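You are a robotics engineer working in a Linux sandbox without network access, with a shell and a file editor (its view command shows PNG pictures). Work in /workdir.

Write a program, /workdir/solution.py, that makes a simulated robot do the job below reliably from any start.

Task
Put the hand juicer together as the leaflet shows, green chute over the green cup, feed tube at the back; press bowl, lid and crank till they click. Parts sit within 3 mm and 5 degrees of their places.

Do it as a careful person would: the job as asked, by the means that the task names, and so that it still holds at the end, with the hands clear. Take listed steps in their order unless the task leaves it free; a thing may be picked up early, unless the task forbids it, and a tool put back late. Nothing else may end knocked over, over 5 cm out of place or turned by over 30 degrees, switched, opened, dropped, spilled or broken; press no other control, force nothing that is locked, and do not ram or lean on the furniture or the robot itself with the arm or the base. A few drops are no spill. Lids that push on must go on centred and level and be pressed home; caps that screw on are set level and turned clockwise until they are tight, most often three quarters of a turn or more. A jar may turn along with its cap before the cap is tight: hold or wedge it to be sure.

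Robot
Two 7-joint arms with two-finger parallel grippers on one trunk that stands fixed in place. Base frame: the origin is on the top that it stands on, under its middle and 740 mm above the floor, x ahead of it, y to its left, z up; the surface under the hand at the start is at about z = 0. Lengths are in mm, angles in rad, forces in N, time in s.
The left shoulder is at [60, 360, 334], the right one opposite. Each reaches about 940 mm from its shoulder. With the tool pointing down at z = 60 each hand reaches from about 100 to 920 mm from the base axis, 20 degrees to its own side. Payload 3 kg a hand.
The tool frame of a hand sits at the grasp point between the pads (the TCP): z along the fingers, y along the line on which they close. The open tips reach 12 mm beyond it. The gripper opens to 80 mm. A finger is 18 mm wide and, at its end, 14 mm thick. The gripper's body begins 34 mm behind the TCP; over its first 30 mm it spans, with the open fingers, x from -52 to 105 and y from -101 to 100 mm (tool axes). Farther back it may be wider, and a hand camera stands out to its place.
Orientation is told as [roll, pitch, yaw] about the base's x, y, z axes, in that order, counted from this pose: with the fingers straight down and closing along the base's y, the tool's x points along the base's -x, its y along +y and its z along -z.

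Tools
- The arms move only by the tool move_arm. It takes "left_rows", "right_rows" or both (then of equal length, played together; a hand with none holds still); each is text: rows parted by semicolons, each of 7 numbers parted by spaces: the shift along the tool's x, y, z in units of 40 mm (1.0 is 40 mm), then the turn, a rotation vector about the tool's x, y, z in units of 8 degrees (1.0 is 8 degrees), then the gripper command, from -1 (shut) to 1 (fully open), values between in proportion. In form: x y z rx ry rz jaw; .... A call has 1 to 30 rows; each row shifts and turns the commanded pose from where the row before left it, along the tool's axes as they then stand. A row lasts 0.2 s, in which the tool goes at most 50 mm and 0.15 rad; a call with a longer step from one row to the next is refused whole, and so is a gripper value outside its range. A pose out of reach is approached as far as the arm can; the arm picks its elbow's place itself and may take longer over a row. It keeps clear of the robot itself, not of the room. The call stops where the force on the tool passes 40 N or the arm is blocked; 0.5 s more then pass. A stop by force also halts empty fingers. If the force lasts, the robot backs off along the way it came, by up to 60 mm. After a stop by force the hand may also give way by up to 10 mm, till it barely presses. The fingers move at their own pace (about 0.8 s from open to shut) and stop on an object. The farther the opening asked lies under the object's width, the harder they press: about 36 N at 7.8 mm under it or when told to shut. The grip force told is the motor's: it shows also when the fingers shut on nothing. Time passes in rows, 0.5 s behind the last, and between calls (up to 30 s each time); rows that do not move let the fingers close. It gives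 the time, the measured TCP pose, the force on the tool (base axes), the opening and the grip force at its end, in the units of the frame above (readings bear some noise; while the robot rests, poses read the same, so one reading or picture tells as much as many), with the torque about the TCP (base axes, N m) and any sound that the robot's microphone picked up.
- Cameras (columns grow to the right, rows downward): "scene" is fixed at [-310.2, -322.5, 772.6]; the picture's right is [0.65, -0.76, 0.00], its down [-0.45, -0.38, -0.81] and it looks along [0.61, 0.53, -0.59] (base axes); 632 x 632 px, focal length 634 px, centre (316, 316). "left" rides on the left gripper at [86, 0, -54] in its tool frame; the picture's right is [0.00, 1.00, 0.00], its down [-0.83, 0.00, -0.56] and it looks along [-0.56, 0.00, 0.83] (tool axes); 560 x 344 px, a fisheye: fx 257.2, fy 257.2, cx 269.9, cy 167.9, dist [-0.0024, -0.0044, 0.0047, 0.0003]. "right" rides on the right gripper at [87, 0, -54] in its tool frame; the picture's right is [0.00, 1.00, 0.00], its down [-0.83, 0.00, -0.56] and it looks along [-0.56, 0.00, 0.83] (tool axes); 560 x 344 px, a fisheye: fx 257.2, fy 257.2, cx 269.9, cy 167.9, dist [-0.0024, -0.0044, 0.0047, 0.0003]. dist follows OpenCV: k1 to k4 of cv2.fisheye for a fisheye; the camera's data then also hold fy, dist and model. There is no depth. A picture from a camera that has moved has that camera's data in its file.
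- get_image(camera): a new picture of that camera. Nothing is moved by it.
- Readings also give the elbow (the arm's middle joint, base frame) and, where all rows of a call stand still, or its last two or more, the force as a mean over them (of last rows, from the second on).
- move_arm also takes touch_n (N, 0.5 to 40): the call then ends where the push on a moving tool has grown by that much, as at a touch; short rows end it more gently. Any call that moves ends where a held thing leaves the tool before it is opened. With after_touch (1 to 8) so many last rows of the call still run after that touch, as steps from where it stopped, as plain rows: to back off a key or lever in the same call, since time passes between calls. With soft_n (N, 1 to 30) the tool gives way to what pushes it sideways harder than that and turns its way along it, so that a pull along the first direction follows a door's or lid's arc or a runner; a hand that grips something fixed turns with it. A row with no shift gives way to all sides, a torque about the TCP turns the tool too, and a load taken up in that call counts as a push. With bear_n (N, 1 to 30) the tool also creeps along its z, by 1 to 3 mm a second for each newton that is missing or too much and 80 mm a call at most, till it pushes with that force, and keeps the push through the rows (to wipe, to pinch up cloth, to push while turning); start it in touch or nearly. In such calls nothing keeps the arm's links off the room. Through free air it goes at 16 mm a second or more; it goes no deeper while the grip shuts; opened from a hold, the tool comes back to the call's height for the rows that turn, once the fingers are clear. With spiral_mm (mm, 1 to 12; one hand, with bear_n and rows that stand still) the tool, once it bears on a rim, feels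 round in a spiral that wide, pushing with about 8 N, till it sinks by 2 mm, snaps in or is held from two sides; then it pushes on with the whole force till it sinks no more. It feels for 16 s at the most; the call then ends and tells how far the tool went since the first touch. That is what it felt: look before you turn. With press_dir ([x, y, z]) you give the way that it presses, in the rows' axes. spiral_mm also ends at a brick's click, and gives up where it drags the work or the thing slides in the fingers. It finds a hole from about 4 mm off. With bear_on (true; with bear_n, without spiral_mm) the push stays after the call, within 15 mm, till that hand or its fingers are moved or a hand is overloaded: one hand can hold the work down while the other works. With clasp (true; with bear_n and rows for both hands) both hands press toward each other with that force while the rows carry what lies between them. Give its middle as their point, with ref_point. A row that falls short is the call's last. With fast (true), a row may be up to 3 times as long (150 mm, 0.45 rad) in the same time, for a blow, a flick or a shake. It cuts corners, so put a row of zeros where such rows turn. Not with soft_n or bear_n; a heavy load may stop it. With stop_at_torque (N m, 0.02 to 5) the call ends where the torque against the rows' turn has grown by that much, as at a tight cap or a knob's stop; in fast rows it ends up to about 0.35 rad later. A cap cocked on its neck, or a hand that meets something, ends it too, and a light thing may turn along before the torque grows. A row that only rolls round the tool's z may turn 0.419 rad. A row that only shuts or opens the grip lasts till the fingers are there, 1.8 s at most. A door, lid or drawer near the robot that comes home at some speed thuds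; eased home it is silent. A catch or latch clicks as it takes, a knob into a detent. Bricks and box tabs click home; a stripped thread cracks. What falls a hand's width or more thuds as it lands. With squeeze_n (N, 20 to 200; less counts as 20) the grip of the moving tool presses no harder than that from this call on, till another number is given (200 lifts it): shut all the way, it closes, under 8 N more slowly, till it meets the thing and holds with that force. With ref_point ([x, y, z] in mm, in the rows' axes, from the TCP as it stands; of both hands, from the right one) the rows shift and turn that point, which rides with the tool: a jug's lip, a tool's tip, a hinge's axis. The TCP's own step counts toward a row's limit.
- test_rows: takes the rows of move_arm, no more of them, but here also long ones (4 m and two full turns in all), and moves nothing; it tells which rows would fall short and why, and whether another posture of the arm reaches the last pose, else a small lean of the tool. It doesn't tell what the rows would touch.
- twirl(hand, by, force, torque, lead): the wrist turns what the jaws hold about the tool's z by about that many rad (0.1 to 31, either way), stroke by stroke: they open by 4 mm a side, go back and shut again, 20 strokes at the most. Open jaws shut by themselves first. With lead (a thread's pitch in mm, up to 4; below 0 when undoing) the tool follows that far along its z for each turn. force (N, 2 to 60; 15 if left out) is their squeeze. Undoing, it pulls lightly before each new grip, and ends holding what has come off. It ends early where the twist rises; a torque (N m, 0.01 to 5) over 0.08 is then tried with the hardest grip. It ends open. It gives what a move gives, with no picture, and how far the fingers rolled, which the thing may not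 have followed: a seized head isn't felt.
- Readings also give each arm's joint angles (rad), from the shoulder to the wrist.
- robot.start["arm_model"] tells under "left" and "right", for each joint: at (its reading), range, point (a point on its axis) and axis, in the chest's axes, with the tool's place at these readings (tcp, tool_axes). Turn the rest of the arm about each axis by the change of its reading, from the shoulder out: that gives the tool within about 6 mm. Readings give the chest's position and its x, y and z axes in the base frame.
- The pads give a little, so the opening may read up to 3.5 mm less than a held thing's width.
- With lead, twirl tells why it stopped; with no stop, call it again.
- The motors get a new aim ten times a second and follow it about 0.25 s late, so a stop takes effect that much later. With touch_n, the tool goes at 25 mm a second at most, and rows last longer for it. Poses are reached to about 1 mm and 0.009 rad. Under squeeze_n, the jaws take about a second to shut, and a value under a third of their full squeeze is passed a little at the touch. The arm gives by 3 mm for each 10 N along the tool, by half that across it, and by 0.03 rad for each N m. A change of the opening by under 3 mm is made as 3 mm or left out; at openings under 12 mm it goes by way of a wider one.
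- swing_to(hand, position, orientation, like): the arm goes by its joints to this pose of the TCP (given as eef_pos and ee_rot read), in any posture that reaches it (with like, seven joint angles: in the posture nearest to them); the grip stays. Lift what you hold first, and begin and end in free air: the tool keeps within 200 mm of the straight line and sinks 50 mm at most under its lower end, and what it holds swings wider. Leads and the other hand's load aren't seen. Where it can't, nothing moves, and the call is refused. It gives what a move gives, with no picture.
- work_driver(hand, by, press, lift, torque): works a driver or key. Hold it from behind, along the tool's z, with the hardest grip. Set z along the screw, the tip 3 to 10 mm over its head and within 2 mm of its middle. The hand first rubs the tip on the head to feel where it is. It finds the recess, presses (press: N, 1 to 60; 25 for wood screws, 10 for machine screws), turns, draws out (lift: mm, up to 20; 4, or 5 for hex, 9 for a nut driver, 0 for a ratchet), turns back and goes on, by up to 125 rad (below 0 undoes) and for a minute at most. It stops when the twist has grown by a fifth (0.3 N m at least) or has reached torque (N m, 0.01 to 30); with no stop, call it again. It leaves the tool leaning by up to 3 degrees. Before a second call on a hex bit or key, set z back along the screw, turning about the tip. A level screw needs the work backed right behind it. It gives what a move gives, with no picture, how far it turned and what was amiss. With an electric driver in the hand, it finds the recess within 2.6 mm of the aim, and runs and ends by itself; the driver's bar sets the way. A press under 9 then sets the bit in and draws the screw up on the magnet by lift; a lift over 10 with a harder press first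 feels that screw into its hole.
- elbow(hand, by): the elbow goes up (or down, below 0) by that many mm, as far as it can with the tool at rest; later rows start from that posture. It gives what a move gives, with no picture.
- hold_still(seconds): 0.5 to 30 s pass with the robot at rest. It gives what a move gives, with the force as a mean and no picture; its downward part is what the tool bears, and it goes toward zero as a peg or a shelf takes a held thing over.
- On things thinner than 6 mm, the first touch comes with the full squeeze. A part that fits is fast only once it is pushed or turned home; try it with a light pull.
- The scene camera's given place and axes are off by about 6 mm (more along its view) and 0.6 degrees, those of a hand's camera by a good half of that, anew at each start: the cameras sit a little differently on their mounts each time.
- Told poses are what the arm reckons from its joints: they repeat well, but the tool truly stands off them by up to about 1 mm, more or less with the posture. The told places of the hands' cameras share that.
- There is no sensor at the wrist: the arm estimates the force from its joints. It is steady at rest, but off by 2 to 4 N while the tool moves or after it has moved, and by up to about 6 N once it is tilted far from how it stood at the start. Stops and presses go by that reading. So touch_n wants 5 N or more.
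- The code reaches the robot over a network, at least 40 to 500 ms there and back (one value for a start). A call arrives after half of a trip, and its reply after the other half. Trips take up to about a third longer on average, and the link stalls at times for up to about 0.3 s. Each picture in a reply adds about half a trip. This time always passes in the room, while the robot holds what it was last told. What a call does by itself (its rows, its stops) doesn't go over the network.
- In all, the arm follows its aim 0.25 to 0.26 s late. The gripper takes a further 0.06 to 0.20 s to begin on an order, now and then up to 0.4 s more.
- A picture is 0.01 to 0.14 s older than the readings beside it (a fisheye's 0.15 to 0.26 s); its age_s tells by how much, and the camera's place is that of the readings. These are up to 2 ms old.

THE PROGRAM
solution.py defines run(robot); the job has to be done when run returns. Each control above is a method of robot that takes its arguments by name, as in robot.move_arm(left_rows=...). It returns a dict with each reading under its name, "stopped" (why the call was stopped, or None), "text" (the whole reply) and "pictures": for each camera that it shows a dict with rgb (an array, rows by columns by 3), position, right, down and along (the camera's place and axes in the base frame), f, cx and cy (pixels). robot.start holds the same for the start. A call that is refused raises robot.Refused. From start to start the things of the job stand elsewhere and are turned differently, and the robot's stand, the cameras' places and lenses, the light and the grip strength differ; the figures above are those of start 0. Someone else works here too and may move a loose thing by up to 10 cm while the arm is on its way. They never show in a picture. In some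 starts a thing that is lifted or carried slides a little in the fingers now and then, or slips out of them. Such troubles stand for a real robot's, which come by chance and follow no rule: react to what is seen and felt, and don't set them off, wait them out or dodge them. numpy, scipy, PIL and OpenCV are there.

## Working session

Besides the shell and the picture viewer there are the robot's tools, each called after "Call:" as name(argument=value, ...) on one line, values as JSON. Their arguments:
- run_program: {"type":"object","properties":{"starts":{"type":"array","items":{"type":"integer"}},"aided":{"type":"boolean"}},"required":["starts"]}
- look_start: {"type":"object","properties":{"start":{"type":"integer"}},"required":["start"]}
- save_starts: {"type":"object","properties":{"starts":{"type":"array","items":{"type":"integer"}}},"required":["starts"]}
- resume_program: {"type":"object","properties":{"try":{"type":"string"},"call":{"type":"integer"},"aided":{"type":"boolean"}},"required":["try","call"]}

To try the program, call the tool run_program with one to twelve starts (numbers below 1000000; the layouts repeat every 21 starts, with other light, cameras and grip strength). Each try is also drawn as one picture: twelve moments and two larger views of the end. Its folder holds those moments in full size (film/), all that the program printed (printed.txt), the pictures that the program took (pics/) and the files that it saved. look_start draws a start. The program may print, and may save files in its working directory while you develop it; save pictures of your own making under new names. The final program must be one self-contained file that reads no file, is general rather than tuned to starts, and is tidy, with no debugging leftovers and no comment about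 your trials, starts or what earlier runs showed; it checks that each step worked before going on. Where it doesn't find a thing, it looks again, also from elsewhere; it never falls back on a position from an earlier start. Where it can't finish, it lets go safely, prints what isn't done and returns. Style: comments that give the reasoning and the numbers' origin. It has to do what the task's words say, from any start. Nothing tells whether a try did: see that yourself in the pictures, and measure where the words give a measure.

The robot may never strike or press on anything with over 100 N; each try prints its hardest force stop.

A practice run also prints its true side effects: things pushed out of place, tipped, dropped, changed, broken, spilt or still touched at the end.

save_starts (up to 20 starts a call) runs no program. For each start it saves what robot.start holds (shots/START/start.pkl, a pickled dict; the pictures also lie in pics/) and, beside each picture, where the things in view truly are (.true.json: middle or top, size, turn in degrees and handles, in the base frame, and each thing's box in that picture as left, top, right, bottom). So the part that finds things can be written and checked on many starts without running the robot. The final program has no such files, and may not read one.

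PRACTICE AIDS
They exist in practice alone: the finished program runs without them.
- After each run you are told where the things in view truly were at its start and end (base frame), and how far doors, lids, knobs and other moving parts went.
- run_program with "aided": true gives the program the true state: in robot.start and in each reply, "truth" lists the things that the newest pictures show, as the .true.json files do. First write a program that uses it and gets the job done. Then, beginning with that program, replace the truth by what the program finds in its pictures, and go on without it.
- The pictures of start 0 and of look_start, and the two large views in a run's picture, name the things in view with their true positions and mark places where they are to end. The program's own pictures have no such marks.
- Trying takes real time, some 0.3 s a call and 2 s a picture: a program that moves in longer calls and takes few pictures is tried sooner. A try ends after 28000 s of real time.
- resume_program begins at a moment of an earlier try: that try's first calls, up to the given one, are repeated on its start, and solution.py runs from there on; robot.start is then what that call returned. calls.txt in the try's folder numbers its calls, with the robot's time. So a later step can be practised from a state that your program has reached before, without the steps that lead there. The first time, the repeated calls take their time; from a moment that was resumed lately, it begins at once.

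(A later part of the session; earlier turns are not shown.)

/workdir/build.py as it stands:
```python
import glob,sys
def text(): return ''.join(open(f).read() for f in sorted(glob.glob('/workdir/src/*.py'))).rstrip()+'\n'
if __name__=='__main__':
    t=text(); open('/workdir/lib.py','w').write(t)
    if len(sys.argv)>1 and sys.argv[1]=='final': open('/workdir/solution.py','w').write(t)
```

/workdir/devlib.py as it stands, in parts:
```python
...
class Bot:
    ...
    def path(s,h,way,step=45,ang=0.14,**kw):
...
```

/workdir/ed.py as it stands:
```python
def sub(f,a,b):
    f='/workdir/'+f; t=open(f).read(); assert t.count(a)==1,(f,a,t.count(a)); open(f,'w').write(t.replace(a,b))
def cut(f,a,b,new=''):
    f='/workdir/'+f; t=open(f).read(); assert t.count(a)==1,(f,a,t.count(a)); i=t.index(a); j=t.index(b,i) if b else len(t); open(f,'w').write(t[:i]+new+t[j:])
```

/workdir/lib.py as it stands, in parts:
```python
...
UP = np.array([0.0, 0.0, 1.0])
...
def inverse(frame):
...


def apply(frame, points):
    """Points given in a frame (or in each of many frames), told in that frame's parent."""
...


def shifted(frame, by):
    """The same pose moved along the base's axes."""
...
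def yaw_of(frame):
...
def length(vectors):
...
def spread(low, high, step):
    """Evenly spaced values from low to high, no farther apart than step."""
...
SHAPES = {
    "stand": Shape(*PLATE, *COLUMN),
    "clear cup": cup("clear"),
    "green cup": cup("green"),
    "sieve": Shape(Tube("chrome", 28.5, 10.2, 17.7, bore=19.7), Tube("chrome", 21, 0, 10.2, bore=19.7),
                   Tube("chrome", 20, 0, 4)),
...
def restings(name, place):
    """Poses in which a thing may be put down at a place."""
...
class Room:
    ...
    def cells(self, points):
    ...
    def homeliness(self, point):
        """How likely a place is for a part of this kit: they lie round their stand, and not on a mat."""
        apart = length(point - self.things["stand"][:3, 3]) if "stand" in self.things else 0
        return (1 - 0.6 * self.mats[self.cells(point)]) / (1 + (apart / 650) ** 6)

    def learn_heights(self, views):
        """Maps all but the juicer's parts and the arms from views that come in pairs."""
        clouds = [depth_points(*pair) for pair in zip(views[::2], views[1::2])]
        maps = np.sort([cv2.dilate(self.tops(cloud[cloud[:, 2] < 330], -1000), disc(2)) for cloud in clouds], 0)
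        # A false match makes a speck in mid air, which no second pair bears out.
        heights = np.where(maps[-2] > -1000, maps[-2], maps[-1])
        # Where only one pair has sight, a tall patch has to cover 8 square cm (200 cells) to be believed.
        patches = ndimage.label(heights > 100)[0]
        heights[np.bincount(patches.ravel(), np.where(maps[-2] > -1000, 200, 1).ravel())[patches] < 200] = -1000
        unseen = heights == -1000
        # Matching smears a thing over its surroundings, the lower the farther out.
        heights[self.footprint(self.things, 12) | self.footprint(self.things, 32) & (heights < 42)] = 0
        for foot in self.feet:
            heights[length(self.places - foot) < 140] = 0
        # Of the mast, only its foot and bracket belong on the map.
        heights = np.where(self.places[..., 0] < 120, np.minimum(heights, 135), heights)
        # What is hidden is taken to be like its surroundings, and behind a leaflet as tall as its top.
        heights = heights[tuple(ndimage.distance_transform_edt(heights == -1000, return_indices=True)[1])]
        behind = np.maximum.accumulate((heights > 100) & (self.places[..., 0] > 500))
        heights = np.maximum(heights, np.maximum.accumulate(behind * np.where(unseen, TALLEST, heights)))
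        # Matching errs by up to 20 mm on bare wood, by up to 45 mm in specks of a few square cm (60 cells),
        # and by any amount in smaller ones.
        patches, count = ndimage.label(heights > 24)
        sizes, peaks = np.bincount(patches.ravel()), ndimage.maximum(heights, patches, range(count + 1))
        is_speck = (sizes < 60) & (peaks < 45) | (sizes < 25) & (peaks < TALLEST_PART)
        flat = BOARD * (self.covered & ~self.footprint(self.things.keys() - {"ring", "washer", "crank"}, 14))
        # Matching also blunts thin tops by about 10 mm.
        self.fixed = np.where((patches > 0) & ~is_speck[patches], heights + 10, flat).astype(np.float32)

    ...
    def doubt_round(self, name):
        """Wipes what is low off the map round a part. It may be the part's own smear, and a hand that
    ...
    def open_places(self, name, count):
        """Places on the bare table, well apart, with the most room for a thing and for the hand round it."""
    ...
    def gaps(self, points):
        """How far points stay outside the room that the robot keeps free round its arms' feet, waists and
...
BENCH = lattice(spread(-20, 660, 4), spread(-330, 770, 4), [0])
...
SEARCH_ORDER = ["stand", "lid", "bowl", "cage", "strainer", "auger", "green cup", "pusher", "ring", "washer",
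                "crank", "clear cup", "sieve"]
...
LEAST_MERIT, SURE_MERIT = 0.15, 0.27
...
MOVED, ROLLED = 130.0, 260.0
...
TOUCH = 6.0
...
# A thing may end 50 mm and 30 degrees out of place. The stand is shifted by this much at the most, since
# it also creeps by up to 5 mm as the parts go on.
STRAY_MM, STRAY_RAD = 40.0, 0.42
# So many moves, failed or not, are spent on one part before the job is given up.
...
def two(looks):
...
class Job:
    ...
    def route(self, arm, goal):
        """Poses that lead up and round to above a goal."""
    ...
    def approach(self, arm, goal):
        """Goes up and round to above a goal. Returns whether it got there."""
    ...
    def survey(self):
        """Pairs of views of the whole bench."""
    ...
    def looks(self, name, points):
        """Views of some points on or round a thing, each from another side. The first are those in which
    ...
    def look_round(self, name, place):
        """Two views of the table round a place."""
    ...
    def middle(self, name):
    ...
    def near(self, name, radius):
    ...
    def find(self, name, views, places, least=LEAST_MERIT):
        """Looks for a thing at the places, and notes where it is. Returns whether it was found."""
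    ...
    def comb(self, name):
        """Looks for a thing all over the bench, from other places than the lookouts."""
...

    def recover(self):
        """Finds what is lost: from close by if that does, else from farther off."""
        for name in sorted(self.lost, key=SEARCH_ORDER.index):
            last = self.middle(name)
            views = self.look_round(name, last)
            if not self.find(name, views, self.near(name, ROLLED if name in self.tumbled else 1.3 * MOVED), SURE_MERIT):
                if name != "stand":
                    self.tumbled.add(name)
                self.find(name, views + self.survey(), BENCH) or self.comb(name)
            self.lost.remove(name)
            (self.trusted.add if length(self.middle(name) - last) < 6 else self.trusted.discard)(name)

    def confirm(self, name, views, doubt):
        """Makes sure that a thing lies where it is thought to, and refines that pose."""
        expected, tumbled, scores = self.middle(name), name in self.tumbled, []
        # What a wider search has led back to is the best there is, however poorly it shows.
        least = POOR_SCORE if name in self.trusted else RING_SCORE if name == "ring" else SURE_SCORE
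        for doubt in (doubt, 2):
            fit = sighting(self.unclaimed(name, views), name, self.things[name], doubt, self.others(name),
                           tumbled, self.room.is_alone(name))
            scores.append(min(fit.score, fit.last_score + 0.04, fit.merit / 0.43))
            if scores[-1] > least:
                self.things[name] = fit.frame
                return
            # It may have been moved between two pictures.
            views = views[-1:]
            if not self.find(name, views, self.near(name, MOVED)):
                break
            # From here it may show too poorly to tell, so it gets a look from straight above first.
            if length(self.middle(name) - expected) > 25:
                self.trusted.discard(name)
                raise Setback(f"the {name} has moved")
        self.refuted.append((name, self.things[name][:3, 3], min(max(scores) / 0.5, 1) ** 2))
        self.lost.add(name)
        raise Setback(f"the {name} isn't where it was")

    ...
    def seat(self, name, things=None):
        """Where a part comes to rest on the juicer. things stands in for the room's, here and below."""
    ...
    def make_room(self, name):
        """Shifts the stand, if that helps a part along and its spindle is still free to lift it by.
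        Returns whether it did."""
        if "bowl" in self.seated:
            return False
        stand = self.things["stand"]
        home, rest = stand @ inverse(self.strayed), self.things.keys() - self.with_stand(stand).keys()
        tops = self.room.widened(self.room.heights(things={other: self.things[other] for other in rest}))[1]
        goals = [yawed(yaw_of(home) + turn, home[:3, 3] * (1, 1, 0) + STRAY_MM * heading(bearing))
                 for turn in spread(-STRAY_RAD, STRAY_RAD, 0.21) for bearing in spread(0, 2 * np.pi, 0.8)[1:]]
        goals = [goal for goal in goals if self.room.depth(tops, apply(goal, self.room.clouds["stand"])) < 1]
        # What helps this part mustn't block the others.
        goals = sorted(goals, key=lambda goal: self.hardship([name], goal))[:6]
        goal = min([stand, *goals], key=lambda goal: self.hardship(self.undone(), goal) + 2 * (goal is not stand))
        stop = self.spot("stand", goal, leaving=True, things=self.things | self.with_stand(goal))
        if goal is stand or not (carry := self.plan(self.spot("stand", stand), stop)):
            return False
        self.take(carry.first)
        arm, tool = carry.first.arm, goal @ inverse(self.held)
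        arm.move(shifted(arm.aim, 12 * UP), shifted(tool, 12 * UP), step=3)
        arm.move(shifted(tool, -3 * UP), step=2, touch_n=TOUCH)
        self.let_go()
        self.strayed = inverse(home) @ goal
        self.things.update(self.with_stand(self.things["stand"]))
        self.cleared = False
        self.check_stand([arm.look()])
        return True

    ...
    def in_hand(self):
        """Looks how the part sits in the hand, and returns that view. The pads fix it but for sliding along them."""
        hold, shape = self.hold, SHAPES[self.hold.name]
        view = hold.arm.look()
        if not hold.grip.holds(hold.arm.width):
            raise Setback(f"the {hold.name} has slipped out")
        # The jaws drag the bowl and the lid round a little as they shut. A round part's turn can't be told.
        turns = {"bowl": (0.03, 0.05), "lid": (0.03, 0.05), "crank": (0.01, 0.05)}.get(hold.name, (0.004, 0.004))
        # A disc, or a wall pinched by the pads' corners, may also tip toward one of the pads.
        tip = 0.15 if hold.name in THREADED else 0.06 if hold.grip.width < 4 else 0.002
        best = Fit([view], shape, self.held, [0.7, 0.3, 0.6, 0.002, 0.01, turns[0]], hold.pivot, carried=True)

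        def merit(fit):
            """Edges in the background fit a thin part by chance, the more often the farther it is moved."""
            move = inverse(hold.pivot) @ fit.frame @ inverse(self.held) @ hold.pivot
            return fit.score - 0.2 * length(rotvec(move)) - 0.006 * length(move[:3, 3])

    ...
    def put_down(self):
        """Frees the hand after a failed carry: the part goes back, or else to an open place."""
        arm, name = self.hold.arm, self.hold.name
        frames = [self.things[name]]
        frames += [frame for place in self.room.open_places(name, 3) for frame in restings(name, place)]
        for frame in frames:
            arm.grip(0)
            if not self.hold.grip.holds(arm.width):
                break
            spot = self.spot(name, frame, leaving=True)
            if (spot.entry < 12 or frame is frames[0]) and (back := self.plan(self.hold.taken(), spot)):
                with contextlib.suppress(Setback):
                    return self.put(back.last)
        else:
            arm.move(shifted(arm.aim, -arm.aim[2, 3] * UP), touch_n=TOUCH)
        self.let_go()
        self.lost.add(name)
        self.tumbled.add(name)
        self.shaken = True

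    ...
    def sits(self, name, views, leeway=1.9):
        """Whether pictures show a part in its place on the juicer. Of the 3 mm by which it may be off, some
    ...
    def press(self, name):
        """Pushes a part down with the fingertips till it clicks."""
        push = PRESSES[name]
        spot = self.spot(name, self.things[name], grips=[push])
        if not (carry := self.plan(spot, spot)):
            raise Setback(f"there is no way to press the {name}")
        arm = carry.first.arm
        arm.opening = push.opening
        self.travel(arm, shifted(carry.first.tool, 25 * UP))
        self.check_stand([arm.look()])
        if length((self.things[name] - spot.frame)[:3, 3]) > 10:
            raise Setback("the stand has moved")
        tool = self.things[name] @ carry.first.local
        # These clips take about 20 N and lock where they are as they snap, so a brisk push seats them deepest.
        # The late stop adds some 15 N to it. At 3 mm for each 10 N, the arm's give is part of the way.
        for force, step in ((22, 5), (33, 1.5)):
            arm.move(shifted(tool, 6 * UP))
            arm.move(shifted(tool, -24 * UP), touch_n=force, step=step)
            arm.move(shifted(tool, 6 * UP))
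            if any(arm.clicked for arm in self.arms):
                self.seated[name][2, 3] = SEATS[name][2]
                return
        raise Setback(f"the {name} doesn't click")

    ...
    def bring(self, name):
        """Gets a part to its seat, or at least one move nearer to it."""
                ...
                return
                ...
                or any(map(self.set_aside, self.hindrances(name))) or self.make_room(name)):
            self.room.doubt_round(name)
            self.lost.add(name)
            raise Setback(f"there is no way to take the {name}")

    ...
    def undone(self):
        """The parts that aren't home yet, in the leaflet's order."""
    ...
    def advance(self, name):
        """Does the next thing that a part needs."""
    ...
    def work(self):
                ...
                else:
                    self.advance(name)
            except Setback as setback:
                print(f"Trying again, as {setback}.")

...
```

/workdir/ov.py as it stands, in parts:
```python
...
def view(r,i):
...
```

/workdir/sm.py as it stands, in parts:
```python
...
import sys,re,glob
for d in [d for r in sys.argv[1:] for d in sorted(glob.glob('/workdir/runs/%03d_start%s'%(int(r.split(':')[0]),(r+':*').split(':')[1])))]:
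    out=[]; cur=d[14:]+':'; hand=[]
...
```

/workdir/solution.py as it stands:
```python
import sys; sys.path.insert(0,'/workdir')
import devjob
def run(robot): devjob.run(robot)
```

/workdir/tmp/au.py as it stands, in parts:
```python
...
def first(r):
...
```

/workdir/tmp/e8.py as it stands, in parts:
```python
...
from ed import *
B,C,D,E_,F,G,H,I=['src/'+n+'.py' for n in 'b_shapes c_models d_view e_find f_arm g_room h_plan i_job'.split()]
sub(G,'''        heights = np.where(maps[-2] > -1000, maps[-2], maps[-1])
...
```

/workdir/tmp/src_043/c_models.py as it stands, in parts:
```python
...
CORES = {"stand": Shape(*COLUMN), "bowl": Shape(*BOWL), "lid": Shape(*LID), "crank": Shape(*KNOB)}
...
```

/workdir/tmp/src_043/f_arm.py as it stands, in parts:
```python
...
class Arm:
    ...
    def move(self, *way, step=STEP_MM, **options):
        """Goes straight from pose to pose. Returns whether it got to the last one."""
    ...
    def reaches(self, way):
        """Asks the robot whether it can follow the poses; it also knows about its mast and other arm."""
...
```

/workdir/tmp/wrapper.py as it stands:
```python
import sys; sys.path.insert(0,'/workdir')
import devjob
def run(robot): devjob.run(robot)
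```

```bash
cd /workdir && cat > tmp/e9.py <<'E'
import sys; sys.path.insert(0,'/workdir')
from ed import *
B,C,D,E_,F,G,H,I=['src/'+n+'.py' for n in 'b_shapes c_models d_view e_find f_arm g_room h_plan i_job'.split()]
sub(G,'''        behind = np.maximum.accumulate((heights > 100) & (self.places[..., 0] > 500))
''','''        behind = np.maximum.accumulate((heights > 100) & (self.places[..., 0] > 500))
        behind = ndimage.binary_opening(behind, np.ones((1, 15)))
''')
sub(G,'''        # What is hidden is taken to be like its surroundings, and behind a leaflet as tall as its top.
''','''        # What is hidden is taken to be like its surroundings, and behind a leaflet as tall as its top.
        # Nothing under 30 mm (15 cells) wide is a leaflet.
''')
sub(G,'''        """How likely a place is for a part of this kit: they lie round their stand, and not on a mat."""
        apart = length(point - self.things["stand"][:3, 3]) if "stand" in self.things else 0
        return (1 - 0.6 * self.mats[self.cells(point)]) / (1 + (apart / 650) ** 6)
''','''        """How likely a place is for a part of this kit: they lie round their stand, not on a mat, and not
        on the robot, whose bolts look like washers."""
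        apart = length(point - self.things["stand"][:3, 3]) if "stand" in self.things else 0
        return (1 - 0.6 * self.mats[self.cells(point)]) * (1 - 0.8 * (self.gaps(point) < 0)) / (1 + (apart / 650) ** 6)
''')
cut(I,'''    def recover(self):''','''    def confirm(''','''    def has_dropped_in(self, name):
        """Whether a part that was lost above its seat has landed in it."""
        if name not in self.undone()[:1] or length((self.middle(name) - self.seat(name)[:3, 3])[:2]) > 50:
            return False
        return self.sits(name, two(self.looks(name, apply(self.seat(name), SHAPES[name].sparse[0]))))

    def hunt(self, name):
        """Finds a thing again: from close by if that does, else from farther off."""
        last = self.middle(name)
        views = self.look_round(name, last)
        if not self.find(name, views, self.near(name, ROLLED if name in self.tumbled else 1.3 * MOVED), SURE_MERIT):
            if name != "stand":
                self.tumbled.add(name)
            self.find(name, views + self.survey(), BENCH) or self.comb(name)
        (self.trusted.add if length(self.middle(name) - last) < 6 else self.trusted.discard)(name)

    def recover(self):
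        for name in sorted(self.lost, key=SEARCH_ORDER.index):
            self.has_dropped_in(name) or self.hunt(name)
            self.lost.remove(name)

''')
sub(I,'''                else:
                    self.advance(name)
''','''                elif name in self.undone():
                    self.advance(name)
''')
sub(I,'''            self.room.doubt_round(name)
''','''            # The map may be wrong, or what was found may not be the part at all.
            self.room.doubt_round(name)
            self.refuted.append((name, self.things[name][:3, 3], 0.85))
''')
sub(I,'''        frames = [self.things[name]]
        frames += [frame for place in self.room.open_places(name, 3) for frame in restings(name, place)]
''','''        places = self.room.open_places(name, 3)
        frames = [self.things[name], *(frame for place in places for frame in restings(name, place))]
''')
sub(I,'''        else:
            arm.move(shifted(arm.aim, -arm.aim[2, 3] * UP), touch_n=TOUCH)
''','''        else:
            # It is let down just as it hangs, but not onto the other things.
            goals = [shifted(arm.aim, place + 20 * UP - arm.aim[:3, 3]) for place in places]
            any(arm.reaches([*self.route(arm, goal), goal]) and self.approach(arm, goal) for goal in goals)
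            arm.move(shifted(arm.aim, -arm.aim[2, 3] * UP), touch_n=TOUCH)
''')
E
python3 tmp/e9.py && python3 build.py; python3 sm.py 43:216 | cut -c1-1500; cat src/f_arm.py | sed -n 85,192p
```

```text
043_start216: | clear#82 [stand to 315 374 0]R 0.3/0.3 {REFUSED #87 swing_to 288 402 187 } m0.29(v18) m0.29(v19) | clear c#102 t*8 L1 0.8/0.8 | green c#142 R 0.0/0.0 | sieve#170 t*18 {no plan} R 0.3/0.3 | sieve#220 t*8 L 0.8/0.8 | ring#261 L 0.6/0.6 | inspect#287 | bowl#312 L 0.6/0.6 t*16 snap | cage#379 L 0.6/0.6 SLID[57](0.44>0.72 #1) | straine#406 L 0.6/0.6 | auger#432 R 0.3/0.3 | washer#462 R1 0.3/0.3 SLID[70](0.39>0.63 #1) | lid#489 L 0.6/0.6 t*13 snap | pusher#551 R 0.3/0.3 | crank#582 R1 0.1/0.0 {unpeg tilt -0.067 blue 0.123} snap | inspect#621 t fit_[92,0.47 !!NOT SITTING {end t778 real 1854 swings 115}
        return np.array([start, *self.chain(angles[spread(0, len(angles) - 1, count).astype(int)])[0][1:-1], goal])


def rows_between(start, way, step_mm, step_rad):
    """The shifts and turns, in the tool's axes, that lead from a pose straight through the given ones."""
    rows = []
    for goal in way:
        shift, turn = goal[:3, 3] - start[:3, 3], rotvec(inverse(start) @ goal)
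        count = int(max(1, np.ceil(length(shift) / step_mm), np.ceil(length(turn) / step_rad)))
        for done in range(count):
            axes = (start @ pose(turn=turn * done / count))[:3, :3]
            rows.append([*(shift @ axes / count / ROW_MM), *(turn / count / ROW_RAD)])
        start = goal
    return rows


class Arm:
    def __init__(self, robot, side, readings):
        """readings is the dict of the latest readings, which both arms keep up to date."""
        self.robot, self.side, self.readings = robot, side, readings
        chest = pose(readings["chest position"], Rotation.from_matrix(np.transpose(readings["chest axes"])).as_rotvec())
        self.kinematics = Kinematics(readings["arm_model"][side], chest)
        self.mount = Mount()
        # Rows count from the commanded pose, which the robot doesn't tell: it is kept track of here.
        self.aim = self.tool
        self.opening = FULLY_OPEN
        self.clicked = False
        # Poses at which something went wrong, so that they and their like are shunned.
        self.snags = []

    def read(self, name):
        return np.array(self.readings[f"{self.side}_{name}"])

    @property
    def tool(self):
        return pose(self.read("eef_pos"), Rotation.from_euler("xyz", self.read("ee_rot")).as_rotvec()) @ FINGERS_DOWN

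    @property
    def width(self):
        return float(self.read("width"))

    def text(self, rows):
        jaw = self.opening / FULLY_OPEN * 2 - 1
        return {f"{self.side}_rows": ";".join(" ".join(f"{value:.5f}" for value in [*row, jaw]) for row in rows)}

    def note(self, reply):
        """Takes in a reply. Returns whether the call ran to its end."""
        self.readings.update(reply)
        self.clicked |= any(word in reply.get("heard", "") for word in ("snap", "click"))
        if reply["stopped"] or any("out of reach" in key for key in reply):
            # The robot then takes the place where it is for the commanded one.
            self.aim = self.tool
            return False
        return True

    def play(self, rows, **options):
        """Runs rows in as many calls as it takes. Returns whether all of them ran to their end."""
        return all(self.note(self.robot.move_arm(**self.text(rows[first:first + 30]), **options))
                   for first in range(0, len(rows), 30))

    def arrived(self, goal):
        gap = inverse(goal) @ self.tool
        # In free air a gap means that the count has gone astray; under a load it is the arm's give.
        astray = (length(gap[:3, 3]) > 2.5 or length(rotvec(gap)) > 0.015) and length(self.read("ft_force")) < 9
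        self.aim = self.tool if astray else goal
        return length(gap[:3, 3]) < 6

    def move(self, *way, step=STEP_MM, **options):
        """Goes straight from pose to pose. Returns whether it got to the last one."""
        return self.play(rows_between(self.aim, way, step, STEP_RAD), **options) and self.arrived(way[-1])

    def swing(self, goal):
        """Goes to a pose by the joints, and so ends in the posture that the plans reckon with: on long
        ways by rows the elbow wanders off sideways. Returns whether it got there."""
        turn = Rotation.from_matrix((goal @ inverse(FINGERS_DOWN))[:3, :3]).as_euler("xyz")
        try:
            reply = self.robot.swing_to(hand=self.side, position=goal[:3, 3].tolist(), orientation=turn.tolist(),
                                        like=self.kinematics.solve(goal[None])[0][0].tolist())
        except self.robot.Refused:
            return self.move(*self.kinematics.stages(self.aim, goal, 3)[1:])
        return self.note(reply) and self.arrived(goal)

    def grip(self, opening, **options):
        self.opening = opening
        self.play([[0] * 6], **options)

    def reaches(self, way):
        """Asks the robot whether it can follow the poses; it also knows about its mast and other arm."""
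        try:
            reply = self.robot.test_rows(**self.text(rows_between(self.aim, way, np.inf, np.inf)))
        except self.robot.Refused:
            return False
        return not any("fall short" in key for key in reply)

    def look(self):
        # A picture is up to 0.26 s old, so the arm has to have been at rest for that long.
        self.play([[0] * 6])
        view = View(self.robot.get_image(camera=self.side)["pictures"][self.side], self.mount, self.width)
        self.mount.learn(self.tool, view.told)
        # The joints' friction holds the tool some 0.7 mm off its aim; from here on rows make up for that.
        self.aim = view.tool
        return view

    def station(self, bearing, radius, height, pitch=0.0):
        """A tool pose told from the arm's foot, with the hand's camera looking outward."""
        return tool_at(self.kinematics.shoulder * (1, 1, 0) + radius * heading(bearing) + height * UP, bearing, pitch)
```

```bash
cd /workdir && cat > tmp/e10.py <<'E'
import sys; sys.path.insert(0,'/workdir')
from ed import *
B,C,D,E_,F,G,H,I=['src/'+n+'.py' for n in 'b_shapes c_models d_view e_find f_arm g_room h_plan i_job'.split()]
sub(G,'''they lie round their stand, not on a mat, and not
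        on the robot, whose bolts look like washers."""''','''they lie round their stand, and neither on a mat
        nor on the robot."""''')
sub(I,'''            self.has_dropped_in(name) or self.hunt(name)
''','''            if not self.has_dropped_in(name):
                self.hunt(name)
''')
sub(I,'''            goals = [shifted(arm.aim, place + 20 * UP - arm.aim[:3, 3]) for place in places]
            any(arm.reaches([*self.route(arm, goal), goal]) and self.approach(arm, goal) for goal in goals)
''','''            for goal in (shifted(arm.aim, place + 20 * UP - arm.aim[:3, 3]) for place in places):
                if arm.reaches([*self.route(arm, goal), goal]) and self.approach(arm, goal):
                    break
''')
sub(I,"STRAY_MM, STRAY_RAD = 40.0, 0.42","STRAY_MM, STRAY_RAD = 40.0, 0.35")
sub(I,"spread(-STRAY_RAD, STRAY_RAD, 0.21)","np.linspace(-STRAY_RAD, STRAY_RAD, 5)")
sub(I,"it also creeps by up to 5 mm as the parts go on.","it also creeps by up to 5 mm and 4 degrees as the parts go on.")
E
python3 tmp/e10.py && python3 build.py; grep -n "stand" runs/043_start216/log.txt | head -20 | cut -c1-150; cat > tmp/st.py <<'E'
from np import *
for i in (0,18,20,22,30,40,55,70,90):
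    v=ov.view('43:216',i); print(i,v.truth.get('stand',{}).get('centre'),v.truth.get('stand',{}).get('yaw'), np.degrees(yaw_of(v.things['stand'])) if 'stand' in v.things else '')
E
cd tmp; python3 st.py
```

```text
3:  found stand 286 403 -2 err -0.8 0.6 -1.6 y-0.3
17:  plan stand right grip 0 cost 1.7 lean 0.30 0.30 to 315 374 0
19:    sight confirm stand [18] merit 0.29 score 0.69 at 286.8 402.4 -1.1 step 0.2 -0.3 0.5 err -0.2 0.4 -1.1 y-0.6
21:    sight confirm stand [18, 19] merit 0.29 score 0.66 at 287.4 401.9 -0.3 step 0.4 -0.4 0.7 err 0.4 -0.1 -0.3 y-0.8
43:    held err 0.6 3.3 1.4 stand err -0.3 -0.1 -0.6 y-0.1
47:    held err 0.8 3.2 0.6 stand err 0.5 2.2 0.1 y0.2
52:    TRUE miss 0.4 0.6 0.1  stand err 0.3 2.5 0.3 y0.2
62:    held err -1.1 0.3 0.3 stand err 0.3 2.5 0.3 y0.2
66:    held err -0.2 -0.2 0.2 stand err -0.0 0.2 -1.0 y0.2
71:    TRUE miss -0.4 0.8 0.1  stand err -0.1 0.1 0.1 y0.1
100:    held err -0.1 0.4 -0.6 stand err -0.1 0.1 0.1 y0.1
103:    held err 0.2 0.6 0.0 stand err -0.1 0.1 0.1 y0.1
123:    held err 0.3 3.5 -0.4 stand err -0.1 0.1 0.1 y0.1
127:    held err 0.7 3.5 -1.4 stand err 0.8 2.2 0.4 y0.2
133:    TRUE miss 1.1 -0.1 0.1  stand err 0.6 2.5 0.7 y0.2
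143:    held err 1.1 -0.0 0.8 stand err 0.6 2.5 0.7 y0.2
149:    TRUE miss -0.0 -0.0 0.1  stand err 0.4 0.3 0.9 y0.1
154:    TRUE miss 1.1 -0.1 0.1  stand err 0.1 1.2 -0.2 y0.1
158:    TRUE miss -0.4 0.8 0.1  stand err -0.9 1.2 -0.4 y-0.2
172:    held err 1.0 1.4 1.3 y-0.0 stand err -0.9 1.2 -0.4 y-0.2
0 [287.0, 402.0, 58.0] -18.0 
18 [287.0, 402.0, 58.0] -18.0 -18.294218756933795
20 [314.0, 375.0, 58.0] -46.0 -42.22232435035726
22 [314.0, 375.0, 58.0] -46.0 -46.136764470131425
30 [314.0, 375.0, 58.0] -46.0 -46.534645143801846
40 [314.0, 375.0, 58.0] -46.0 -45.81064899371354
55 [314.0, 375.0, 58.0] -46.0 -45.966304099025386
70 [314.0, 375.0, 58.0] -46.0 -46.317142489056444
90 [314.0, 375.0, 58.0] -46.0 -46.165787640369096
```

```bash
cd /workdir && cat > tmp/e11.py <<'E'
import sys; sys.path.insert(0,'/workdir')
from ed import *
B,C,D,E_,F,G,H,I=['src/'+n+'.py' for n in 'b_shapes c_models d_view e_find f_arm g_room h_plan i_job'.split()]
sub(I,'''        arm, tool = carry.first.arm, goal @ inverse(self.held)
        arm.move(shifted(arm.aim, 12 * UP), shifted(tool, 12 * UP), step=3)
''','''        arm = carry.first.arm
        arm.move(shifted(arm.aim, 12 * UP), step=3)
        self.in_hand()
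        arm.move(shifted(tool := goal @ inverse(self.held), 12 * UP), step=3)
''')
sub(I,'''        # The jaws drag the bowl and the lid round a little as they shut. A round part's turn can't be told.
        turns = {"bowl": (0.03, 0.05), "lid": (0.03, 0.05), "crank": (0.01, 0.05)}.get(hold.name, (0.004, 0.004))
''','''        # The jaws drag a part round a little as they shut, but a round part's turn can't be told.
        turns = (0.01, 0.05) if hold.name == "crank" else (0.03, 0.05) if hold.name in CORES else (0.004, 0.004)
''')
E
python3 tmp/e11.py && python3 build.py; grep -n "CORES" src/[a-c]*.py; sed -n 1,76p src/c_models.py | grep -n "CORES" -B3 -A8
```

```text
src/c_models.py:51:CORES = {"stand": Shape(*COLUMN), "bowl": Shape(*BOWL), "lid": Shape(*LID), "crank": Shape(*KNOB)}
48-    "crank": Shape(Tube("steel", 7.3, 0, 30.9), Box("steel", (0, 83.5), (-6, 6), (24, 29.2)), *KNOB),
49-}
50-# The things that aren't round, each with a round piece by which it is first spotted.
51:CORES = {"stand": Shape(*COLUMN), "bowl": Shape(*BOWL), "lid": Shape(*LID), "crank": Shape(*KNOB)}
52-
53-# Middle and spread of each colour, as logarithms of brightness, red / green and blue / green, in a
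54-# light in which the table's wood has the first one.
55-WOOD = np.array([5.0, 0.12, -0.27])
56-TONES = {
57-    "black": ((3.8, 0.1, -0.17), (0.8, 0.2, 0.3)), "brown": ((4.0, 0.34, -0.43), (0.7, 0.18, 0.3)),
58-    "clear": ((4.95, 0.02, -0.16), (0.4, 0.1, 0.13)), "cream": ((5.25, 0.04, -0.12), (0.35, 0.1, 0.14)),
59-    "green": ((4.3, -0.38, -0.7), (0.9, 0.27, 0.36)), "orange": ((4.75, 0.57, -0.84), (0.55, 0.24, 0.34)),
```

```bash
cd /workdir && cp tmp/wrapper.py solution.py
```

```text
(no output)
```

Call:
run_program(starts=[220,223,216,224,225,226], aided=true)

```text
start 220: the program ran to its end; ended at 665 s after 549 calls; force stops 0; side effects: none; picture: runs/044_start220/film.png
truly, at the start (base frame, mm): juicer stand middle [331.0, 315.0, 58.0], turned -100.0 degrees; clear juice cup middle [372.0, 123.0, 26.0], turned -93.0 degrees; green pulp cup middle [354.0, 0.0, 26.0], turned 165.0 degrees; pip sieve middle [197.0, 33.0, 9.0], turned -20.0 degrees; orange sealing ring middle [458.0, 327.0, 20.0], turned -88.0 degrees; green wiper cage middle [118.0, 476.0, 26.0], turned -78.0 degrees; steel strainer middle [137.0, 206.0, 31.0], turned -169.0 degrees; brown auger middle [258.0, 110.0, 48.0], turned -16.0 degrees; white thrust washer middle [461.0, 253.0, 20.0], turned -88.0 degrees; green pusher middle [592.0, -29.0, 16.0], turned 72.0 degrees; juicing bowl middle [477.0, 514.0, 23.0], turned -85.0 degrees; juicer lid middle [346.0, 540.0, 26.0], turned 4.0 degrees; crank middle [464.0, 141.0, 39.0], turned -88.0 degrees; leaflet middle [642.0, -350.0, 133.0], turned -90.0 degrees; swivel spout middle [473.0, -389.0, 45.0], turned 180.0 degrees; grey spout rest middle [473.0, -380.0, 23.0], turned -90.0 degrees
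truly, at the end (base frame, mm): juicer stand middle [331.0, 315.0, 58.0], turned -100.0 degrees; clear juice cup middle [346.0, 401.0, 38.0], turned 63.0 degrees; green pulp cup middle [316.0, 230.0, 38.0], turned -175.0 degrees; pip sieve middle [346.0, 400.0, 63.0], turned 179.0 degrees; green wiper cage middle [330.0, 316.0, 116.0], turned 178.0 degrees; steel strainer middle [330.0, 315.0, 121.0], turned 118.0 degrees; brown auger middle [331.0, 315.0, 146.0], turned 36.0 degrees; green pusher middle [357.0, 311.0, 176.0], turned 17.0 degrees; juicing bowl middle [330.0, 313.0, 109.0], turned -103.0 degrees; juicer lid middle [331.0, 315.0, 152.0], turned -99.0 degrees; crank middle [325.0, 274.0, 204.0], turned -98.0 degrees; swivel spout middle [473.0, -389.0, 45.0], turned 180.0 degrees; leaflet middle [642.0, -350.0, 133.0], turned -90.0 degrees

start 223: the program crashed; ended at 0 s after 0 calls; force stops 0; side effects: none; picture: runs/044_start223/film.png
truly, at the start (base frame, mm): juicer stand middle [236.0, 132.0, 58.0], turned 6.0 degrees; clear juice cup middle [330.0, -162.0, 26.0], turned -108.0 degrees; green pulp cup middle [499.0, -175.0, 26.0], turned -169.0 degrees; pip sieve middle [160.0, -121.0, 9.0], turned -89.0 degrees; orange sealing ring middle [483.0, 141.0, 20.0], turned -90.0 degrees; green wiper cage middle [210.0, 292.0, 26.0], turned -10.0 degrees; steel strainer middle [397.0, -18.0, 31.0], turned 0.0 degrees; brown auger middle [223.0, 18.0, 48.0], turned 2.0 degrees; white thrust washer middle [483.0, 66.0, 20.0], turned -90.0 degrees; juicing bowl middle [488.0, 283.0, 23.0], turned -86.0 degrees; juicer lid middle [342.0, 316.0, 26.0], turned -63.0 degrees; crank middle [524.0, -2.0, 17.0], turned 96.0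 degrees; large white ring middle [458.0, -278.0, 20.0], turned -90.0 degrees; large white ring middle [458.0, -342.0, 20.0], turned -90.0 degrees; small white ring middle [393.0, -278.0, 20.0], turned -90.0 degrees; small white ring middle [393.0, -342.0, 20.0], turned -90.0 degrees
truly, at the end (base frame, mm): juicer stand middle [236.0, 132.0, 58.0], turned 6.0 degrees; clear juice cup middle [330.0, -162.0, 26.0], turned -108.0 degrees; green pulp cup middle [499.0, -175.0, 26.0], turned -169.0 degrees; pip sieve middle [160.0, -121.0, 9.0], turned -89.0 degrees; orange sealing ring middle [483.0, 141.0, 20.0], turned -90.0 degrees; green wiper cage middle [210.0, 292.0, 26.0], turned -10.0 degrees; steel strainer middle [397.0, -18.0, 31.0], turned 0.0 degrees; brown auger middle [223.0, 18.0, 48.0], turned 2.0 degrees; white thrust washer middle [483.0, 66.0, 20.0], turned -90.0 degrees; juicing bowl middle [488.0, 283.0, 23.0], turned -86.0 degrees; juicer lid middle [342.0, 316.0, 26.0], turned -63.0 degrees; crank middle [524.0, -2.0, 17.0], turned 96.0 degrees; large white ring middle [458.0, -278.0, 20.0], turned -90.0 degrees; large white ring middle [458.0, -342.0, 20.0], turned -90.0 degrees; small white ring middle [393.0, -278.0, 20.0], turned -90.0 degrees; small white ring middle [393.0, -342.0, 20.0], turned -90.0 degrees
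Traceback (most recent call last):
  File "solution.py", line 2, in <module>
    import devjob
  File "/workdir/devjob.py", line 41, in <module>
    _look=Arm.look
          ^^^
NameError: name 'Arm' is not defined

start 216: the program ran to its end; ended at 741 s after 590 calls; force stops 0; side effects: none; picture: runs/044_start216/film.png
truly, at the start (base frame, mm): juicer stand middle [287.0, 402.0, 58.0], turned -18.0 degrees; clear juice cup middle [355.0, 206.0, 26.0], turned 64.0 degrees; green pulp cup middle [390.0, 104.0, 26.0], turned -78.0 degrees; pip sieve middle [92.0, 144.0, 9.0], turned -38.0 degrees; orange sealing ring middle [492.0, 413.0, 20.0], turned -92.0 degrees; green wiper cage middle [183.0, 605.0, 26.0], turned -56.0 degrees; steel strainer middle [284.0, 551.0, 31.0], turned 177.0 degrees; brown auger middle [203.0, 225.0, 48.0], turned 59.0 degrees; white thrust washer middle [490.0, 338.0, 20.0], turned -92.0 degrees; green pusher middle [522.0, 89.0, 16.0], turned 94.0 degrees; juicing bowl middle [491.0, 654.0, 23.0], turned -179.0 degrees; juicer lid middle [349.0, 690.0, 26.0], turned -96.0 degrees; crank middle [486.0, 227.0, 39.0], turned -92.0 degrees; large white ring middle [458.0, 22.0, 20.0], turned -90.0 degrees; large white ring middle [458.0, -42.0, 20.0], turned -90.0 degrees; small white ring middle [393.0, 22.0, 20.0], turned -90.0 degrees
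truly, at the end (base frame, mm): juicer stand middle [326.0, 403.0, 58.0], turned -38.0 degrees; clear juice cup middle [258.0, 457.0, 38.0], turned -154.0 degrees; green pulp cup middle [393.0, 350.0, 38.0], turned -12.0 degrees; pip sieve middle [258.0, 457.0, 63.0], turned 43.0 degrees; green wiper cage middle [325.0, 404.0, 116.0], turned -144.0 degrees; steel strainer middle [326.0, 404.0, 121.0], turned 138.0 degrees; green pusher middle [342.0, 424.0, 176.0], turned 86.0 degrees; juicing bowl middle [327.0, 402.0, 109.0], turned -40.0 degrees; juicer lid middle [326.0, 403.0, 152.0], turned -37.0 degrees; crank middle [357.0, 377.0, 204.0], turned -40.0 degrees; swivel spout middle [473.0, -289.0, 45.0], turned 180.0 degrees; valve shroud middle [428.0, -445.0, 23.0], turned -90.0 degrees; leaflet middle [642.0, -250.0, 133.0], turned -90.0 degrees
Trying again, as the cage has moved.

start 224: the program ran to its end; ended at 690 s after 544 calls; force stops 0; side effects: none; picture: runs/044_start224/film.png
truly, at the start (base frame, mm): juicer stand middle [349.0, 104.0, 58.0], turned -90.0 degrees; clear juice cup middle [308.0, -110.0, 26.0], turned -173.0 degrees; green pulp cup middle [286.0, -201.0, 26.0], turned -87.0 degrees; pip sieve middle [150.0, -65.0, 9.0], turned 128.0 degrees; orange sealing ring middle [476.0, 134.0, 20.0], turned -88.0 degrees; green wiper cage middle [357.0, 305.0, 26.0], turned 103.0 degrees; steel strainer middle [197.0, 285.0, 31.0], turned -78.0 degrees; brown auger middle [168.0, 89.0, 48.0], turned -34.0 degrees; white thrust washer middle [478.0, 59.0, 20.0], turned -88.0 degrees; green pusher middle [250.0, 74.0, 16.0], turned -3.0 degrees; juicing bowl middle [469.0, 291.0, 23.0], turned -95.0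 degrees; juicer lid middle [354.0, 415.0, 26.0], turned 2.0 degrees; crank middle [456.0, -194.0, 9.0], turned 148.0 degrees; large white ring middle [458.0, -278.0, 20.0], turned -90.0 degrees; black cartridge middle [441.0, 510.0, 44.0], turned -90.0 degrees; small white ring middle [393.0, -278.0, 20.0], turned -90.0 degrees
truly, at the end (base frame, mm): juicer stand middle [349.0, 104.0, 58.0], turned -90.0 degrees; clear juice cup middle [349.0, 190.0, 38.0], turned -158.0 degrees; green pulp cup middle [348.0, 19.0, 38.0], turned 168.0 degrees; pip sieve middle [349.0, 189.0, 63.0], turned 98.0 degrees; green wiper cage middle [349.0, 103.0, 116.0], turned 103.0 degrees; steel strainer middle [349.0, 104.0, 121.0], turned -18.0 degrees; brown auger middle [348.0, 104.0, 146.0], turned 55.0 degrees; green pusher middle [375.0, 104.0, 176.0], turned -154.0 degrees; juicing bowl middle [349.0, 102.0, 109.0], turned -90.0 degrees; juicer lid middle [349.0, 104.0, 152.0], turned -91.0 degrees; crank middle [347.0, 63.0, 204.0], turned -92.0 degrees; leaflet middle [642.0, -550.0, 133.0], turned -90.0 degrees; large white ring middle [458.0, -342.0, 20.0], turned -90.0 degrees; small white ring middle [393.0, -342.0, 20.0], turned -90.0 degrees

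start 225: the program ran to its end; ended at 1457 s after 937 calls; force stops 0; side effects: none; picture: runs/044_start225/film.png
truly, at the start (base frame, mm): juicer stand middle [347.0, 74.0, 58.0], turned -92.0 degrees; clear juice cup middle [295.0, -121.0, 26.0], turned -97.0 degrees; green pulp cup middle [377.0, -180.0, 26.0], turned -91.0 degrees; pip sieve middle [564.0, -255.0, 9.0], turned 53.0 degrees; orange sealing ring middle [470.0, 123.0, 20.0], turned -89.0 degrees; green wiper cage middle [292.0, 275.0, 26.0], turned 97.0 degrees; steel strainer middle [146.0, 240.0, 31.0], turned -85.0 degrees; brown auger middle [273.0, -196.0, 48.0], turned 44.0 degrees; white thrust washer middle [472.0, 48.0, 20.0], turned -89.0 degrees; green pusher middle [385.0, -95.0, 16.0], turned -136.0 degrees; juicing bowl middle [429.0, 321.0, 23.0], turned 51.0 degrees; juicer lid middle [132.0, 7.0, 26.0], turned 40.0 degrees; crank middle [473.0, -64.0, 39.0], turned -89.0 degrees; leaflet middle [637.0, 81.0, 133.0], turned -92.0 degrees; large white ring middle [458.0, -278.0, 20.0], turned -90.0 degrees; large white ring middle [458.0, -342.0, 20.0], turned -90.0 degrees
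truly, at the end (base frame, mm): juicer stand middle [347.0, 74.0, 58.0], turned -92.0 degrees; clear juice cup middle [349.0, 160.0, 38.0], turned -83.0 degrees; green pulp cup middle [345.0, -12.0, 38.0], turned -47.0 degrees; pip sieve middle [350.0, 160.0, 63.0], turned 112.0 degrees; orange sealing ring middle [347.0, 74.0, 84.0], turned 119.0 degrees; green wiper cage middle [347.0, 74.0, 116.0], turned 111.0 degrees; steel strainer middle [186.0, 300.0, 27.0], turned -41.0 degrees; brown auger middle [273.0, -196.0, 48.0], turned 44.0 degrees; white thrust washer middle [472.0, 48.0, 20.0], turned -89.0 degrees; green pusher middle [385.0, -95.0, 16.0], turned -136.0 degrees; juicing bowl middle [347.0, 72.0, 109.0], turned -92.0 degrees; juicer lid middle [132.0, 7.0, 26.0], turned 40.0 degrees; crank middle [473.0, -64.0, 39.0], turned -89.0 degrees; leaflet middle [642.0, -550.0, 133.0], turned -90.0 degrees; large white ring middle [458.0, -342.0, 20.0], turned -90.0 degrees; small white ring middle [393.0, -342.0, 20.0], turned -90.0 degrees
Trying again, as the strainer has slipped out.
Trying again, as there is no way to take the strainer.
Trying again, as there is no way to take the strainer.
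Trying again, as there is no way to take the strainer.
Trying again, as there is no way to take the strainer.
Trying again, as there is no way to take the strainer.
Trying again, as there is no way to take the strainer.
Trying again, as the strainer has moved.
Trying again, as there is no way to take the strainer.
Trying again, as there is no way to take the strainer.
Trying again, as there is no way to take the strainer.
Trying again, as the strainer has moved.
Trying again, as the strainer isn't where it was.
Trying again, as the strainer lies otherwise than it seemed.
Trying again, as there is no way to take the strainer.
Stopped, as the strainer has been tried too often. Not done: strainer, auger, washer, lid, pusher, crank.

start 226: the program ran to its end; ended at 788 s after 524 calls; force stops 0; side effects: none; picture: runs/044_start226/film.png
truly, at the start (base frame, mm): juicer stand middle [282.0, 30.0, 58.0], turned 8.0 degrees; clear juice cup middle [282.0, -94.0, 26.0], turned -85.0 degrees; green pulp cup middle [383.0, -184.0, 26.0], turned -86.0 degrees; pip sieve middle [161.0, -175.0, 9.0], turned -82.0 degrees; orange sealing ring middle [481.0, 50.0, 20.0], turned -93.0 degrees; green wiper cage middle [308.0, 378.0, 26.0], turned 80.0 degrees; steel strainer middle [133.0, 186.0, 31.0], turned 113.0 degrees; brown auger middle [104.0, -63.0, 48.0], turned -128.0 degrees; white thrust washer middle [477.0, -24.0, 20.0], turned -93.0 degrees; green pusher middle [595.0, -252.0, 16.0], turned -167.0 degrees; juicing bowl middle [479.0, 312.0, 23.0], turned -89.0 degrees; juicer lid middle [344.0, 186.0, 26.0], turned -147.0 degrees; crank middle [470.0, -135.0, 39.0], turned -93.0 degrees; leaflet middle [636.0, 50.0, 133.0],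 turned -90.0 degrees; large white ring middle [458.0, -342.0, 20.0], turned -90.0 degrees; large white ring middle [458.0, -278.0, 20.0], turned -90.0 degrees
truly, at the end (base frame, mm): juicer stand middle [282.0, 30.0, 58.0], turned 8.0 degrees; clear juice cup middle [196.0, 18.0, 38.0], turned -107.0 degrees; green pulp cup middle [368.0, 42.0, 38.0], turned -19.0 degrees; pip sieve middle [196.0, 18.0, 63.0], turned -103.0 degrees; green wiper cage middle [282.0, 31.0, 116.0], turned 162.0 degrees; steel strainer middle [282.0, 30.0, 121.0], turned -149.0 degrees; brown auger middle [282.0, 30.0, 146.0], turned -151.0 degrees; white thrust washer middle [282.0, 30.0, 150.0], turned 165.0 degrees; green pusher middle [278.0, 57.0, 176.0], turned -114.0 degrees; juicing bowl middle [284.0, 31.0, 109.0], turned 8.0 degrees; juicer lid middle [282.0, 30.0, 152.0], turned 9.0 degrees; crank middle [323.0, 35.0, 204.0], turned 7.0 degrees; leaflet middle [642.0, -550.0, 133.0], turned -90.0 degrees; large white ring middle [458.0, -342.0, 20.0], turned -90.0 degrees; small white ring middle [393.0, -342.0, 20.0], turned -90.0 degrees; blue valve middle [325.0, -342.0, 41.0], turned -90.0 degrees
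```

```bash
cd /workdir; cat build.py | head -30; grep -n "build" *.py | head; python3 sm.py 44 | cut -c1-3500
```

```text
import glob,sys
def text(): return ''.join(open(f).read() for f in sorted(glob.glob('/workdir/src/*.py'))).rstrip()+'\n'
if __name__=='__main__':
    t=text(); open('/workdir/lib.py','w').write(t)
    if len(sys.argv)>1 and sys.argv[1]=='final': open('/workdir/solution.py','w').write(t)
dv.py:1:import pickle,numpy as np,cv2,build
dv.py:2:open('/workdir/lib.py','w').write(build.text())
044_start216: | clear#82 [stand to 326 402 0]R 0.3/0.3 {REFUSED #87 swing_to 288 402 187 } m0.27(v18) m0.27(v19) | clear c#105 t t L1 0.8/0.8 | green c#139 R 0.0/0.0 | sieve#168 t*4 L 0.6/0.6 | ring#217 L 0.6/0.6 | inspect#245 | bowl#270 L 0.6/0.6 MISS[-0.6, -0.1, 0.8, -2.0] snap | cage#314 L 0.6/0.6 m0.16(v52) {refind cage [52] True 145 665 0 tilt 0.0 err -1.2 2.9 0.0 m0.20/0.67 0s} !!the cage has moved | cage#328 L 0.6/0.6 SLID[55](0.28>0.69 #1) | straine#352 L 0.6/0.6 | auger#378 R 0.3/0.3 | washer#409 R1 0.3/0.3 | lid#434 L 0.6/0.6 fit_[72]0.47 fit_[73]0.17 {REFUSED #485 swing_to 327 405 218 } snap | pusher#492 R 0.3/0.3 | crank#519 R1 0.2/0.1 {unpeg tilt -0.071 blue 0.132} MISS[1.1, 0.6, -0.5, -2.0] fit_[89]0.14 snap | inspect#559 {end t741 real 1083 swings 114}
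044_start220: | clear#82 | clear c#82 R 0.3/0.3 {REFUSED #98 swing_to 345 400 187 } | green c#110 R 0.0/0.0 | sieve#136 R 0.3/0.3 {REFUSED #153 swing_to 346 402 157 } | ring#166 R 0.0/0.0 | inspect#191 | bowl#213 L 0.6/0.6 MISS[0.1, -0.5, 0.8, -3.0] snap | cage#264 L 1.1/1.1 SLID[50](0.26>0.76 #1) | straine#295 R 0.3/0.3 fit_[55]0.47 | auger#330 R 0.0/0.0 m0.30(v57) | washer#356 R 0.0/0.0 sits[66]0.46 | lid#382 L 0.6/0.5 fit_[69]0.43 fit_[70]0.48 snap | pusher#438 R 0.0/0.0 | crank#463 R1 0.2/0.0 {unpeg tilt -0.068 blue 0.107} hand[83]0.48 snap | inspect#509 t fit_[89,0.16 {end t665 real 912 swings 102}
044_start223:
044_start224: | clear#82 | clear c#82 R 0.3/0.3 | green c#107 R 0.6/0.6 | sieve#134 R 0.3/0.3 | ring#167 R 0.3/0.3 | inspect#194 | bowl#214 R 0.0/0.0 snap | cage#254 R 0.0/0.0 | straine#278 R 0.3/0.3 | auger#309 R 0.3/0.3 | washer#344 L 0.0/0.0 | lid#374 t R 0.3/0.3 {REFUSED #389 swing_to 352 440 140 } {REFUSED #400 swing_to 394 307 246 } snap | pusher#426 R 0.3/0.3 | crank#451 R2relay 0.1/0.1 hand[80]0.43 snap | inspect#518 {end t690 real 889 swings 103}
044_start225: | clear#82 | clear c#82 R 0.3/0.3 hand[20]0.49 | green c#107 R 0.0/0.0 | sieve#132 R 0.0/0.0 | ring#158 R 0.0/0.0 | inspect#184 | bowl#204 R 0.0/0.0 m0.35(v41) snap | cage#243 R 0.0/0.0 | straine#267 t t R 0.5/0.6 <#292 33.0 stopped in row 3 (right hand): the held thing left the tool  []> !!the strainer has slipped out {refind strainer [52, 53] True 168 275 25 tilt 1.5 err -0.9 -0.2 -0.4 m0.49/0.66 14s} | inspect#316 | straine#341 {no plan} !!there is no way to take the strainer t t {REFUSED #353 swing_to 209 258 284 } {refind strainer [58, 59] True 168 275 25 tilt 1.5 err -0.2 -0.2 0.1 m0.56/0.77 14s} | straine#363 {no plan} !!there is no way to take the strainer {REFUSED #371 swing_to 210 257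 284 } {refind strainer [60, 61] True 169 275 25 tilt 1.5 err -0.1 -0.4 0.2 m0.56/0.77 15s} | straine#374 {no plan} !!there is no way to take the strainer {REFUSED #377 swing_to 210 257 284 } {refind strainer [62, 63] True 168 275 25 tilt 1.5 err -0.3 -0.1 -0.1 m0.55/0.74 17s} | straine#385 {no plan} !!there is no way to take the strainer {REFUSED #393 swing_to 210 258 284 } {refind strainer [64, 65] True 168 275 25 tilt 1.5 err -0.3 -0.1 -0.1 m0.53/0.73 15s} | straine#396 {no plan} !!there is no way to take the strainer {REFUSED #399 swing_to 210 258 284 } {refind strainer [66, 67] True 234 369 31 tilt 1.7 err 30.0 44.6 0.3 m0.56/0.76 18s} | straine#407 {no plan} !!there is no way to take the strainer t {refind strainer [68, 69] False 14s} <#450 79.9   swung> {refind strainer [86, 87] True 186 297 -4 tilt 0.4 err 9.3 -10.7 -3.2 m0.47/0.63 72s} | straine#501 R 0.1/0.3 m0.18(v89) {refind strainer [89] True 231 370 29 tilt 1.6 err 27.1 44.9 -0.1 m0.53/0.79 4s} !!the strainer has moved | straine#513 {no plan} !!there is no way to take the strainer t t {refind strainer [90, 91] False 15s} {refind strainer [108, 109] True 168 275 25 tilt 1.5 err -0.4 -0.3 -0.3 m0.48/0.64 59s} | straine#608 {no plan} !!there is no way to take the strainer {REFUSED #611 swing_to 210 257 284 } {refind strainer [110, 111] False 17s} {refind strainer [128, 129] True 168 275 25 tilt 1.5 err -0.4 -0.2 0.5 m0.50/0.67 75s} | straine#703 {no plan} !!there is no way to take the strainer {REFUSED #706 swing_to 210 257 284 } {refind strainer [130, 131] False 20s} <#747 79.9   swung> {refind strainer [148, 149] True 552 -300 24 tilt 1.7 err 335.9 -599.0 -8.4 m0.52/0.70 78s} | straine#798 R1relay 0.3/0.3 m0.21(v151) {refind strainer [151] True 610 -301 13 tilt 0.5 err 439.9 -600.8 12.0 m0.27/0.61 8s} !!the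 strainer has moved | straine#813 R 0.6/0.8 m0.07(v152) {refind strainer [152] True 640 -285 25 tilt 1.5 err 453.7 -615.5 1.6 m0.27/0.42 5s} m0.27(v152) {refind strainer [152] True 640 -285 26 tilt 1.5 err 453.8 -615.4 2.1 m0.27/0.42 6s} !!the strainer isn't where it was {refind strainer [153, 154] False 16s} <#866 79.9   swung> {refind strainer [171, 172] True 208 280 56 tilt 2.7 err 12.4 -10.3 1.6 m0.48/0.67 78s} | straine#917 R1relay 0.5/0.3 m0.18(v174) {refind strainer [174] True 215 321 33 tilt 1.7 err 8.0 -0.7 2.4 m0.47/0.71 6s} !!the strainer lies otherwise than it seemed | straine#933 {no plan} !!there is no way to take the strainer !!the strainer has been tried too often {end t1457 real 1985 swings 192}
044_start226: <#8 80.0   swung> <#32 80.0   swung> | clear#83 | clear c#83 R 0.3/0.3 | green c#108 R 0.0/0.0 | sieve#134 L 0.3/0.3 | ring#166 L 0.0/0.0 | inspect#192 fit_[38,0.49 | bowl#212 L 0.0/0.0 snap | cage#256 R 0.0/0.0 {REFUSED #261 swing_to 328 346 144 } | straine#282 R 0.3/0.3 | auger#320 L 0.6/0.6 | washer#361 L 0.0/0.0 | lid#385 R 0.3/0.3 snap | pusher#431 R 0.0/0.0 | crank#457 R1 0.0/0.0 {unpeg tilt -0.069 blue 0.120} snap | inspect#498 fit_[84,0.12 {end t788 real 942 swings 101}
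```

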